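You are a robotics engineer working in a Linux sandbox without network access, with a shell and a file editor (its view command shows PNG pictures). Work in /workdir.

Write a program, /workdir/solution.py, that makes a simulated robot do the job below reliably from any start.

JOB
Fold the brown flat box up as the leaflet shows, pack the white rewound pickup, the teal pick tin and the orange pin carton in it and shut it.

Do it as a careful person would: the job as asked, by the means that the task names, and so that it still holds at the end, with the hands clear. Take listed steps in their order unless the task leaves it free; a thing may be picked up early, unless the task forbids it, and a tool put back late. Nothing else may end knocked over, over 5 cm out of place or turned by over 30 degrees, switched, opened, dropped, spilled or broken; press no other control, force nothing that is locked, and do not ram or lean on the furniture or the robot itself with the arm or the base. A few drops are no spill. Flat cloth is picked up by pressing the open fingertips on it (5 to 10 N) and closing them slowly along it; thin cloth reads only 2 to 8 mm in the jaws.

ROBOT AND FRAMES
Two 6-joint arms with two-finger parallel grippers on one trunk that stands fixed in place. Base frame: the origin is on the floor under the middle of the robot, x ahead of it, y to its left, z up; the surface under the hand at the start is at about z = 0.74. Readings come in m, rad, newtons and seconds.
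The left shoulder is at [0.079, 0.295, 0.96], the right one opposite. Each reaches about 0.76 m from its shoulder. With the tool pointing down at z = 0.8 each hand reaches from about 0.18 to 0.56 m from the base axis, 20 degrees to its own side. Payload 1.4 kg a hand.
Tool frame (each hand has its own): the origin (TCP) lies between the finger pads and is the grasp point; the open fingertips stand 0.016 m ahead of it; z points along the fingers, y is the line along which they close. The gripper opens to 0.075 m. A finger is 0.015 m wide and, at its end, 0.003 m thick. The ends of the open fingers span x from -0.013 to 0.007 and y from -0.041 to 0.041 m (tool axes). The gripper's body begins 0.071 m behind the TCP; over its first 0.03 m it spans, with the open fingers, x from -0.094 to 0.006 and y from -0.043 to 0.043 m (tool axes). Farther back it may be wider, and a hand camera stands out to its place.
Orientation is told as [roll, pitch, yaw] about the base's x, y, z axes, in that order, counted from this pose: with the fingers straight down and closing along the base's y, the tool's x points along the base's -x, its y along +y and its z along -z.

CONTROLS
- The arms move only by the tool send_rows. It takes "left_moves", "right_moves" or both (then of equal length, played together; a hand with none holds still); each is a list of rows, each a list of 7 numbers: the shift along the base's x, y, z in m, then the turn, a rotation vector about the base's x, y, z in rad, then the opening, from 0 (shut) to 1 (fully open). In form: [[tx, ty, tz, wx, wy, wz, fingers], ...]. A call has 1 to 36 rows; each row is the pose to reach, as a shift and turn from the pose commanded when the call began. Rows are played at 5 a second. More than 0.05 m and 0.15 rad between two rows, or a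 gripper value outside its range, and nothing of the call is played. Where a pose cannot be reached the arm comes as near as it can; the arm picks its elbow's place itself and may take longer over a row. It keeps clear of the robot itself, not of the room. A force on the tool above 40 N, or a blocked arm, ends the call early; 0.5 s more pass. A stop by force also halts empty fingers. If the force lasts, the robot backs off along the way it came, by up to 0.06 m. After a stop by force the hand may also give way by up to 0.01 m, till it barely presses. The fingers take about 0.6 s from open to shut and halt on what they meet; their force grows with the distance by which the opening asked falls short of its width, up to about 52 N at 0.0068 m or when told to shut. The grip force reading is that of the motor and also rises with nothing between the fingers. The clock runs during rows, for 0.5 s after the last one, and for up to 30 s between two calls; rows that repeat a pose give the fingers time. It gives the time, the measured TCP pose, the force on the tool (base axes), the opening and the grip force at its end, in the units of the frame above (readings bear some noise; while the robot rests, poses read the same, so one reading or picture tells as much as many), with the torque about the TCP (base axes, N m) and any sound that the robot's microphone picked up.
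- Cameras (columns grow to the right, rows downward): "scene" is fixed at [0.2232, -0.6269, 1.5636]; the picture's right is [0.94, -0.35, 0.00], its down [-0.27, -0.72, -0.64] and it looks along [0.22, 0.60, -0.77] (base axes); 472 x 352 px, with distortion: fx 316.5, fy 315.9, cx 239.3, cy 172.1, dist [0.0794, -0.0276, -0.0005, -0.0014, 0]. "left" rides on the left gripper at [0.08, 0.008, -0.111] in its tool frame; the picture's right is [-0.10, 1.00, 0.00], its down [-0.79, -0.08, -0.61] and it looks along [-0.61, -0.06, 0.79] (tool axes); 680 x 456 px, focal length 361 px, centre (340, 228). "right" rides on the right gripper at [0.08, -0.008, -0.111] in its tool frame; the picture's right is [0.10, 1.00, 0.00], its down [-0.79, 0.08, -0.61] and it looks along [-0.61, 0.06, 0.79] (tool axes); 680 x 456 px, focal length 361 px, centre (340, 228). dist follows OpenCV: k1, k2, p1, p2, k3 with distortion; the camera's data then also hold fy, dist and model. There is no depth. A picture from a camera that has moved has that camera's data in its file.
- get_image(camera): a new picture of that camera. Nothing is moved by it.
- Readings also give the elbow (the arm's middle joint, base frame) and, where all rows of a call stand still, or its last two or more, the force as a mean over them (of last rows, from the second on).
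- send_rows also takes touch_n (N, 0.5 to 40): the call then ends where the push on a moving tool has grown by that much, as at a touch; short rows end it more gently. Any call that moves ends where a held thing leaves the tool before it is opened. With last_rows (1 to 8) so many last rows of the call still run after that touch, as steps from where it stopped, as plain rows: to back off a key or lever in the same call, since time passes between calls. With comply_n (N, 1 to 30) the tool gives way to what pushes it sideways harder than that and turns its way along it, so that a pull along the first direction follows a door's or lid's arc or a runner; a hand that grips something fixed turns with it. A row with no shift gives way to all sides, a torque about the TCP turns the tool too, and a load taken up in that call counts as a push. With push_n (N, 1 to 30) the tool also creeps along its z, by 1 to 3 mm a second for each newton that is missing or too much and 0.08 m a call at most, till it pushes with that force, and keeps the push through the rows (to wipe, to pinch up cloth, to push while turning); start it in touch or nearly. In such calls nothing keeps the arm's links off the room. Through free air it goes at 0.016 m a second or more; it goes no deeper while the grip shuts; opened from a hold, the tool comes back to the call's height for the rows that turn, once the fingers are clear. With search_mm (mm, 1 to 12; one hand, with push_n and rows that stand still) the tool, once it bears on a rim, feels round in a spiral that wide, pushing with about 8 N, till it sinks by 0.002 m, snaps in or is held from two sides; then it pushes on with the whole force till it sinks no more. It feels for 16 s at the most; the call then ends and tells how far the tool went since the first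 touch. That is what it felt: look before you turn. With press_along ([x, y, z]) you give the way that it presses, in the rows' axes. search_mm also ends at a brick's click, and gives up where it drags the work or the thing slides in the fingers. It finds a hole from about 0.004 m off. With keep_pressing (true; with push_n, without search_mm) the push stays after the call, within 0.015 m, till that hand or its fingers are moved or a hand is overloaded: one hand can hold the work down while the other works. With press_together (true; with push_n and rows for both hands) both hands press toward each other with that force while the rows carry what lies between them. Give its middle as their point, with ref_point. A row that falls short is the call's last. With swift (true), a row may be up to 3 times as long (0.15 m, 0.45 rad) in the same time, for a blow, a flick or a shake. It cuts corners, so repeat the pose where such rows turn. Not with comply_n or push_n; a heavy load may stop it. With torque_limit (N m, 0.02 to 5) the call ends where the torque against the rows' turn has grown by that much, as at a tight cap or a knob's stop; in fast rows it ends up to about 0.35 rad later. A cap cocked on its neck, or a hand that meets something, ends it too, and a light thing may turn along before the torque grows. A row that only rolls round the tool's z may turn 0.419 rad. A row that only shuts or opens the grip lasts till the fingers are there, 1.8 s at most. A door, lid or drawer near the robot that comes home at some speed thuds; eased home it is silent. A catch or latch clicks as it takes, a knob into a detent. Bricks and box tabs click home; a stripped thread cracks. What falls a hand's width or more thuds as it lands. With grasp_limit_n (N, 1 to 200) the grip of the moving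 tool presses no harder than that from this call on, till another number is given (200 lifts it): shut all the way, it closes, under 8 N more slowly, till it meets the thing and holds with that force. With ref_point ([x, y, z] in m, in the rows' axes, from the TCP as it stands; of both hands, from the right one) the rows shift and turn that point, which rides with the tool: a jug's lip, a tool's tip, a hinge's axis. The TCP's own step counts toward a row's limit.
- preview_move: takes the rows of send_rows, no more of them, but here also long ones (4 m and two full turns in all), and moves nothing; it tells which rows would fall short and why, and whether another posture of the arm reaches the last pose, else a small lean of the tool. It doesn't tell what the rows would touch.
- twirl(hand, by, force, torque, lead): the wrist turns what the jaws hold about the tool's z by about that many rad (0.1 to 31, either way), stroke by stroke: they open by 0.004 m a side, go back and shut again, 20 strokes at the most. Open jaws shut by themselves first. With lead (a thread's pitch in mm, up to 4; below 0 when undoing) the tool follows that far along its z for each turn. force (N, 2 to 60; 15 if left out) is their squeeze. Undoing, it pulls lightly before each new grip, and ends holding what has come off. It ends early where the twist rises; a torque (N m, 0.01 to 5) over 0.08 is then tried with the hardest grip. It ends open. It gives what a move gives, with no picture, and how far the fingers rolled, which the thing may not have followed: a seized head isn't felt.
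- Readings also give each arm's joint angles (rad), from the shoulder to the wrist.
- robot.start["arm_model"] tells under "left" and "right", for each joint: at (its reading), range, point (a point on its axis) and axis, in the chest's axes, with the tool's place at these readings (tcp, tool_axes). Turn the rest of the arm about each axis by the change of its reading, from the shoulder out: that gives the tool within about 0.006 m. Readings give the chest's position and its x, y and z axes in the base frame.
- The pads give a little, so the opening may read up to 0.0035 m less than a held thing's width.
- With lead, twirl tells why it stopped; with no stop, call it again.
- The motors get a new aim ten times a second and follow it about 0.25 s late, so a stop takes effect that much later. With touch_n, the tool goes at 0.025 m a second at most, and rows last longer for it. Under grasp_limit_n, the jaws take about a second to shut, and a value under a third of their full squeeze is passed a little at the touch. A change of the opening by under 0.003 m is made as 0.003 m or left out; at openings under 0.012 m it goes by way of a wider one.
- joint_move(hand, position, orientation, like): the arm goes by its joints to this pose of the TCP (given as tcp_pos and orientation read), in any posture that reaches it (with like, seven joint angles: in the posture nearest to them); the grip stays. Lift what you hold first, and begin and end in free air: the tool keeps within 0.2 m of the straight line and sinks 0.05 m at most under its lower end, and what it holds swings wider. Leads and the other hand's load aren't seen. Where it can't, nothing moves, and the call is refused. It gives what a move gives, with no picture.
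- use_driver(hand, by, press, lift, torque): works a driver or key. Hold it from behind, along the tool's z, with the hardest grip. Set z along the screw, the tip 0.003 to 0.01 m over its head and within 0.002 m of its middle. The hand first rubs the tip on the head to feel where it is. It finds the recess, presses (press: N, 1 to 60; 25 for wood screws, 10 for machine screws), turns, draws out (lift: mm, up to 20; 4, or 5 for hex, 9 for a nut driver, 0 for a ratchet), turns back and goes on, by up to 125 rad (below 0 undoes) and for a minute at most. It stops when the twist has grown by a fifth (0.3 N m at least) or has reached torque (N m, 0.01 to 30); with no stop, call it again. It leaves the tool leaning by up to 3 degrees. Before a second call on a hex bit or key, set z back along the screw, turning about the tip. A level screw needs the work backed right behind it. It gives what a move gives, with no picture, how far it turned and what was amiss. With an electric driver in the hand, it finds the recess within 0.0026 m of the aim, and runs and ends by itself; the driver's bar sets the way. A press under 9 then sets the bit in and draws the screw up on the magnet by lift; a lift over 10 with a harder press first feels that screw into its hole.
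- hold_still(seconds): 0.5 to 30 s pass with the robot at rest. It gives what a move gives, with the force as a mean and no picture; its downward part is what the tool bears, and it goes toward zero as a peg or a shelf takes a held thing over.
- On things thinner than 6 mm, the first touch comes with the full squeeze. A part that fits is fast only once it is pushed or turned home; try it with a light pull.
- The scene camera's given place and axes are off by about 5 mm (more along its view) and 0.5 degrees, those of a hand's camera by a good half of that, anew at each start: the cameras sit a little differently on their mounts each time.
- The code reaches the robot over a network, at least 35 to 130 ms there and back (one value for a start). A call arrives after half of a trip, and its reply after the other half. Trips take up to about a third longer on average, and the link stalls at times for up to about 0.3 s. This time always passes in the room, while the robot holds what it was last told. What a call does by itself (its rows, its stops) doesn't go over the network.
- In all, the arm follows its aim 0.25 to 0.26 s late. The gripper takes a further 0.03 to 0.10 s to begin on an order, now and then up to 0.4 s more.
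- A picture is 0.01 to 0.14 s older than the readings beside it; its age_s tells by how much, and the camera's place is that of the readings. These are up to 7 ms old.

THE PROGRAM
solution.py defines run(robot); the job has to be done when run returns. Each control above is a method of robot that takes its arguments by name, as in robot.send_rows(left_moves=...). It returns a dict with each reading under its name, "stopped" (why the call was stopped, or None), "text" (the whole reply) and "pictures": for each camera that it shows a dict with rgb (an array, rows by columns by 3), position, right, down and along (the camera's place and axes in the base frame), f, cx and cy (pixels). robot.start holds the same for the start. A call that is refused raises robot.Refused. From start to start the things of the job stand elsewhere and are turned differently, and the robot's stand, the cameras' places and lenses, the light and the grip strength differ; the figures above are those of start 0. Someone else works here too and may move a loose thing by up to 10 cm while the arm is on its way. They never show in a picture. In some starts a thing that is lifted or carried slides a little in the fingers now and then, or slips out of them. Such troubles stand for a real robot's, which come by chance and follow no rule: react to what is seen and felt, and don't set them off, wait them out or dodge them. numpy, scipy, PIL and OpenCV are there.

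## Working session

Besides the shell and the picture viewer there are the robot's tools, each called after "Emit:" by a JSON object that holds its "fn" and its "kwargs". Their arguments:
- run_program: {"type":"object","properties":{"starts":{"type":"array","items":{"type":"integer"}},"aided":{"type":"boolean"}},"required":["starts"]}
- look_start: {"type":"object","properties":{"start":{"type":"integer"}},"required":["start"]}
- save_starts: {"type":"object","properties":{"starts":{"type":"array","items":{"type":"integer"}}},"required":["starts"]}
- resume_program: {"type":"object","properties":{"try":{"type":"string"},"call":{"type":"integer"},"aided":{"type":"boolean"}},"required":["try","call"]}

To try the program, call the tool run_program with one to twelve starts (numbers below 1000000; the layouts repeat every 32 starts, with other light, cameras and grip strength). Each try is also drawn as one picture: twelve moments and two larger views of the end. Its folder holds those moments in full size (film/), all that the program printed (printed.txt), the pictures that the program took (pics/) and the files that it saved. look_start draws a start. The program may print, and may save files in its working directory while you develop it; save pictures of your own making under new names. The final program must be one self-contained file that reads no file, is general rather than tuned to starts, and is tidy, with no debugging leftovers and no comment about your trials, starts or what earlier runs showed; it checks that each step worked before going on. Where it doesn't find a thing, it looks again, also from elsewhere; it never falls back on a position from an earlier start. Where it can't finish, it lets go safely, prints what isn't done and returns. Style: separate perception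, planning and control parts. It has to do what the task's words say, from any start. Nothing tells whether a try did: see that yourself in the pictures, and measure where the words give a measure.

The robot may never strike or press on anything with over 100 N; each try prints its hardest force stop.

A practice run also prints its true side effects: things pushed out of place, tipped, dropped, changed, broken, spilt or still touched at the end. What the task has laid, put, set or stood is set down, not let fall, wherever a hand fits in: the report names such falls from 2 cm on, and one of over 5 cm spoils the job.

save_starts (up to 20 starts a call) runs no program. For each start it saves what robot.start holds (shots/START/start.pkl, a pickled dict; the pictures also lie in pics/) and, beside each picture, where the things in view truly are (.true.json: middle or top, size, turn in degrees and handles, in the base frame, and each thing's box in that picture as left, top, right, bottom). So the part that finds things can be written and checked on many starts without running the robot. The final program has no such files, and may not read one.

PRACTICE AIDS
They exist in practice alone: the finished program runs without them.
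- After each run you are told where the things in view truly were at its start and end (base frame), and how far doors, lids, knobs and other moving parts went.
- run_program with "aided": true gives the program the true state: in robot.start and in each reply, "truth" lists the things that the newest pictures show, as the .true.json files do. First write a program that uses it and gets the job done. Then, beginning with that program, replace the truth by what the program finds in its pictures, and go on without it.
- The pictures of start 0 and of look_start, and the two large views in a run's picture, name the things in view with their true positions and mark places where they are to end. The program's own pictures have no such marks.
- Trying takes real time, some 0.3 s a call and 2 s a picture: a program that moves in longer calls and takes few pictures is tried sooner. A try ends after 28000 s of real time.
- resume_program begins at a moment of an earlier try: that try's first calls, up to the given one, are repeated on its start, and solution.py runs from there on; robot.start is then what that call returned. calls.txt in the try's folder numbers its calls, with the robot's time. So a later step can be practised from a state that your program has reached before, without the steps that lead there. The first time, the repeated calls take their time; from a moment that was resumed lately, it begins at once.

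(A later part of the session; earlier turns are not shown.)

View /workdir/tmp/m.png

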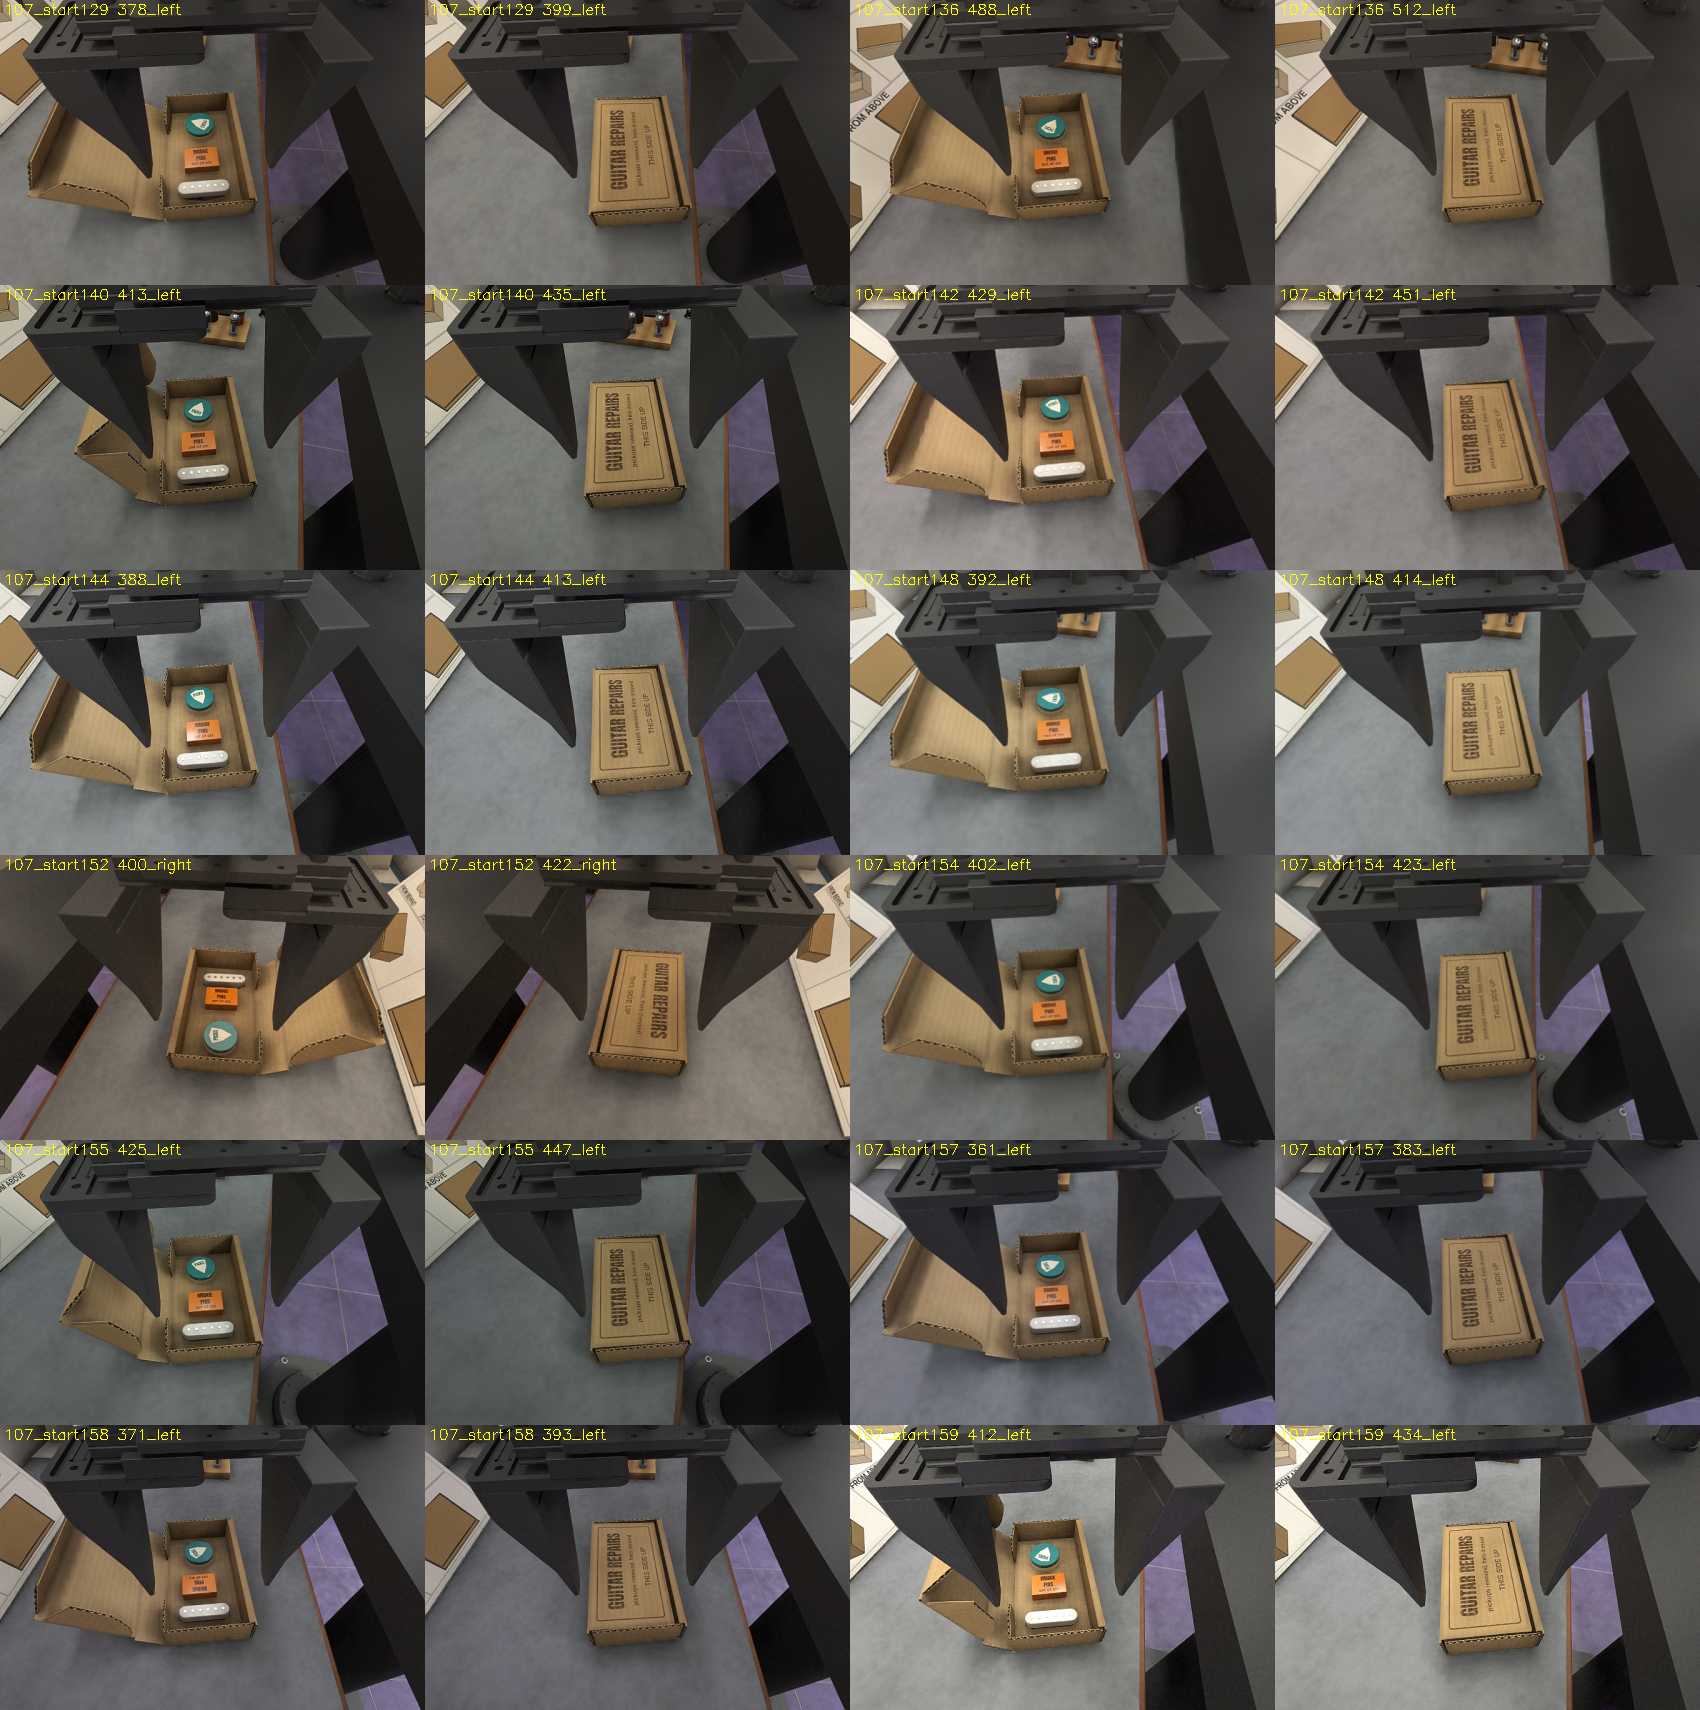

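```bash
cd /workdir && cmp solution.py sol_v2_107.py && echo identical && python3 dev/lint.py solution.py 120; python3 -c "import ast,sys; ast.parse(open('solution.py').read()); print('parses')"; wc -l solution.py; grep -nE "open\(|truth|pickle|DEV|imwrite|\.save\(" solution.py | head; ls
```

```text
identical
unused globals ['run']
undefined []
shadows __init__ 974 {'pose'}
parses
2625 solution.py
dev
dev_bak1
dev_bak10
dev_bak11
dev_bak12
dev_bak13
dev_bak2
dev_bak3
dev_bak4
dev_bak5
dev_bak6
dev_bak7
dev_bak8
dev_bak9
pics
runs
shots
sol_v1_099.py
sol_v2_107.py
solution.py
start0
tmp
```

```bash
cd /workdir && grep -nE "^\s*#|\"\"\"" solution.py | grep -iE "start [0-9]|trial|earlier run|tries showed|debug|todo|practice|aided" ; sed -n 1,60p solution.py
```

```text
"""Folds a flat mailer box as its leaflet shows, packs three small things in it and shuts it.

The parts, in this order: geometry (models of the box, the hand and the arm), perception (these models fitted
to pictures), control (waypoints with forces, turned into rows for the soft arms), planning (hand paths, and
where the box has to lie for them) and the job's steps, each of which is checked by a look and tried again.
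"""
import re
from collections import defaultdict
from contextlib import suppress
from functools import lru_cache
from itertools import product

import cv2
import numpy as np
from scipy.ndimage import distance_transform_edt, gaussian_filter1d, map_coordinates
from scipy.optimize import least_squares
from scipy.spatial import cKDTree
from scipy.spatial.transform import Rotation

# ============================================================================
# Geometry: poses, the box, the hand and the arm
# ============================================================================

MM = 0.001
DEG = np.pi / 180
TABLE_Z = 0.74
CARD = 3 * MM
X, Y, Z = np.eye(3)
TOOL_DOWN = np.diag([-1.0, 1.0, -1.0])
HANDS = ("left", "right")


def turn(vector):
    """The matrix of a rotation vector."""
    return cv2.Rodrigues(np.asarray(vector, float).reshape(3, 1))[0]


def turn_vector(matrix):
    return Rotation.from_matrix(matrix).as_rotvec()


def pose(position=(0, 0, 0), rotation=None):
    result = np.eye(4)
    result[:3, 3] = position
    if rotation is not None:
        result[:3, :3] = rotation
    return result


def inverse(frame):
    return pose(-frame[:3, :3].T @ frame[:3, 3], frame[:3, :3].T)


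def apply(frame, points):
    return np.asarray(points, float) @ frame[:3, :3].T + frame[:3, 3]


def about(point, vector):
    """The motion that turns by a rotation vector about a point."""
    rotation = turn(vector)
```

```bash
cd /workdir; ls runs | tail -14; grep -nE "^def |^class " solution.py | tail -60
```

```text
106_start55
106_start57
107_start129
107_start136
107_start140
107_start142
107_start144
107_start148
107_start152
107_start154
107_start155
107_start157
107_start158
107_start159
461:def draw_box(shot, view, frames):
481:def steepest(lines, steps, index):
488:def softened(errors, span):
493:class Matches:
535:def nudged(frame, change):
540:class BoxFit:
577:def fit_blank(shot, guess):
582:def branch(name):
587:def scan_fold(shot, view, angles, name, choices):
604:def read_box(shot, box, angles, loose, doubts):
624:class MountFit:
657:class Sighting:
681:def colour_masks(shot, name):
696:def sight(shot, name, box):
713:class Table:
761:class GiveUp(Exception):
765:class Setback(Exception):
769:class Blocked(Exception):
773:class Arm:
859:class Rig:
971:class Way:
1003:def hand_pose(tip, yaw=0.0, lean=(0.0, 0.0), finger=0.0):
1013:def unwinding(chain, start, goal):
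1025:def calibrate(rig, fits):
1076:def cos_sin(degrees):
1080:def parked(hand):
1085:def within_reach(chain, view, resort):
1091:def survey_views(chain, hand, centre):
1104:def box_view(chain, hand, box, spot, width=0.0):
1112:def search_points(last):
1119:def table_view(chain, point):
1128:class Site:
1159:def raised(way, height):
1163:def sweep(first, last, size):
1167:class Hold:
1208:class Flap:
1306:def ear_way(site, hand, end, angle, push=0.0):
1318:def ear_grip(site, hand, angle, width=0.0):
1330:class Front:
1393:def clamp_way(site, hand, height, width, down_force=0.0):
1399:def carrying_way(site, hand, height, width):
1404:def lifting_way(site, hand, height, width=0.0, cant=0.0):
1409:def facing(box):
1414:def ready_way(box, hand):
1419:def folded(name, point, **angles):
1424:def backed_off(way, distance):
1428:class Lid:
1517:def key_ways(step, site, hand):
1553:def holding_ways(step, site, hand):
1559:class Role:
1600:def shortfall(margin, wanted):
1604:def lowest_of(points, cell):
1610:def roles_of(step, hand):
1616:def box_points(angles, spacing):
1627:class Layout:
1740:def out_of_the_way(name, place):
1746:class Packing:
1860:def apart(first, second):
1865:class Job:
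2615:def run(robot):
```

```bash
cd /workdir && for d in $(ls -d runs/*107* 2>/dev/null); do if [ -f $d/printed.txt ]; then echo "== $d"; cat $d/printed.txt; else for e in $d/*/; do echo "== $e"; cat $e/printed.txt; done; fi; done | head -200
```

```text
== runs/099_start107
catch: the finger lost the inner wall's edge
The box is folded, packed and shut.
== runs/107_start129
The box is folded, packed and shut.
== runs/107_start136
catch: the finger lost the inner wall's edge
wing: the right hand is out of reach at [ 0.233 -0.039  0.801]
wing: the right hand is out of reach at [ 0.233 -0.035  0.801]
tin: the jaws didn't shut on it as they should
The box is folded, packed and shut.
== runs/107_start140
wing: right hand out of reach, approached as far as the arm can: row 1 (row 1: the arm can't take that pose from this posture; short by 0.0 m and 0.087 rad)
shut: the flap doesn't go into the box
The box is folded, packed and shut.
== runs/107_start142
flap: not yet as it should be: flap
pickup: no hand can take it from where it lies
pickup: the jaws didn't shut on it as they should
The box is folded, packed and shut.
== runs/107_start144
pickup: no hand can take it from where it lies
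pickup: no hand can take it from where it lies
The box is folded, packed and shut.
== runs/107_start148
The box is folded, packed and shut.
== runs/107_start152
wing: the jaws missed the wing
The box is folded, packed and shut.
== runs/107_start154
wing: left hand out of reach, approached as far as the arm can: row 1 (row 1: the arm can't take that pose from this posture; short by 0.0 m and 0.052 rad)
carton: no hand can take it from where it lies
carton: no hand can take it from where it lies
carton: no hand can take it from where it lies
carton: no hand can take it from where it lies
The box is folded, packed and shut.
== runs/107_start155
carton: the jaws didn't shut on it as they should
shut: the flap doesn't go into the box
The box is folded, packed and shut.
== runs/107_start157
The box is folded, packed and shut.
== runs/107_start158
The box is folded, packed and shut.
== runs/107_start159
tin: the jaws didn't shut on it as they should
shut: the flap doesn't go into the box
The box is folded, packed and shut.
```

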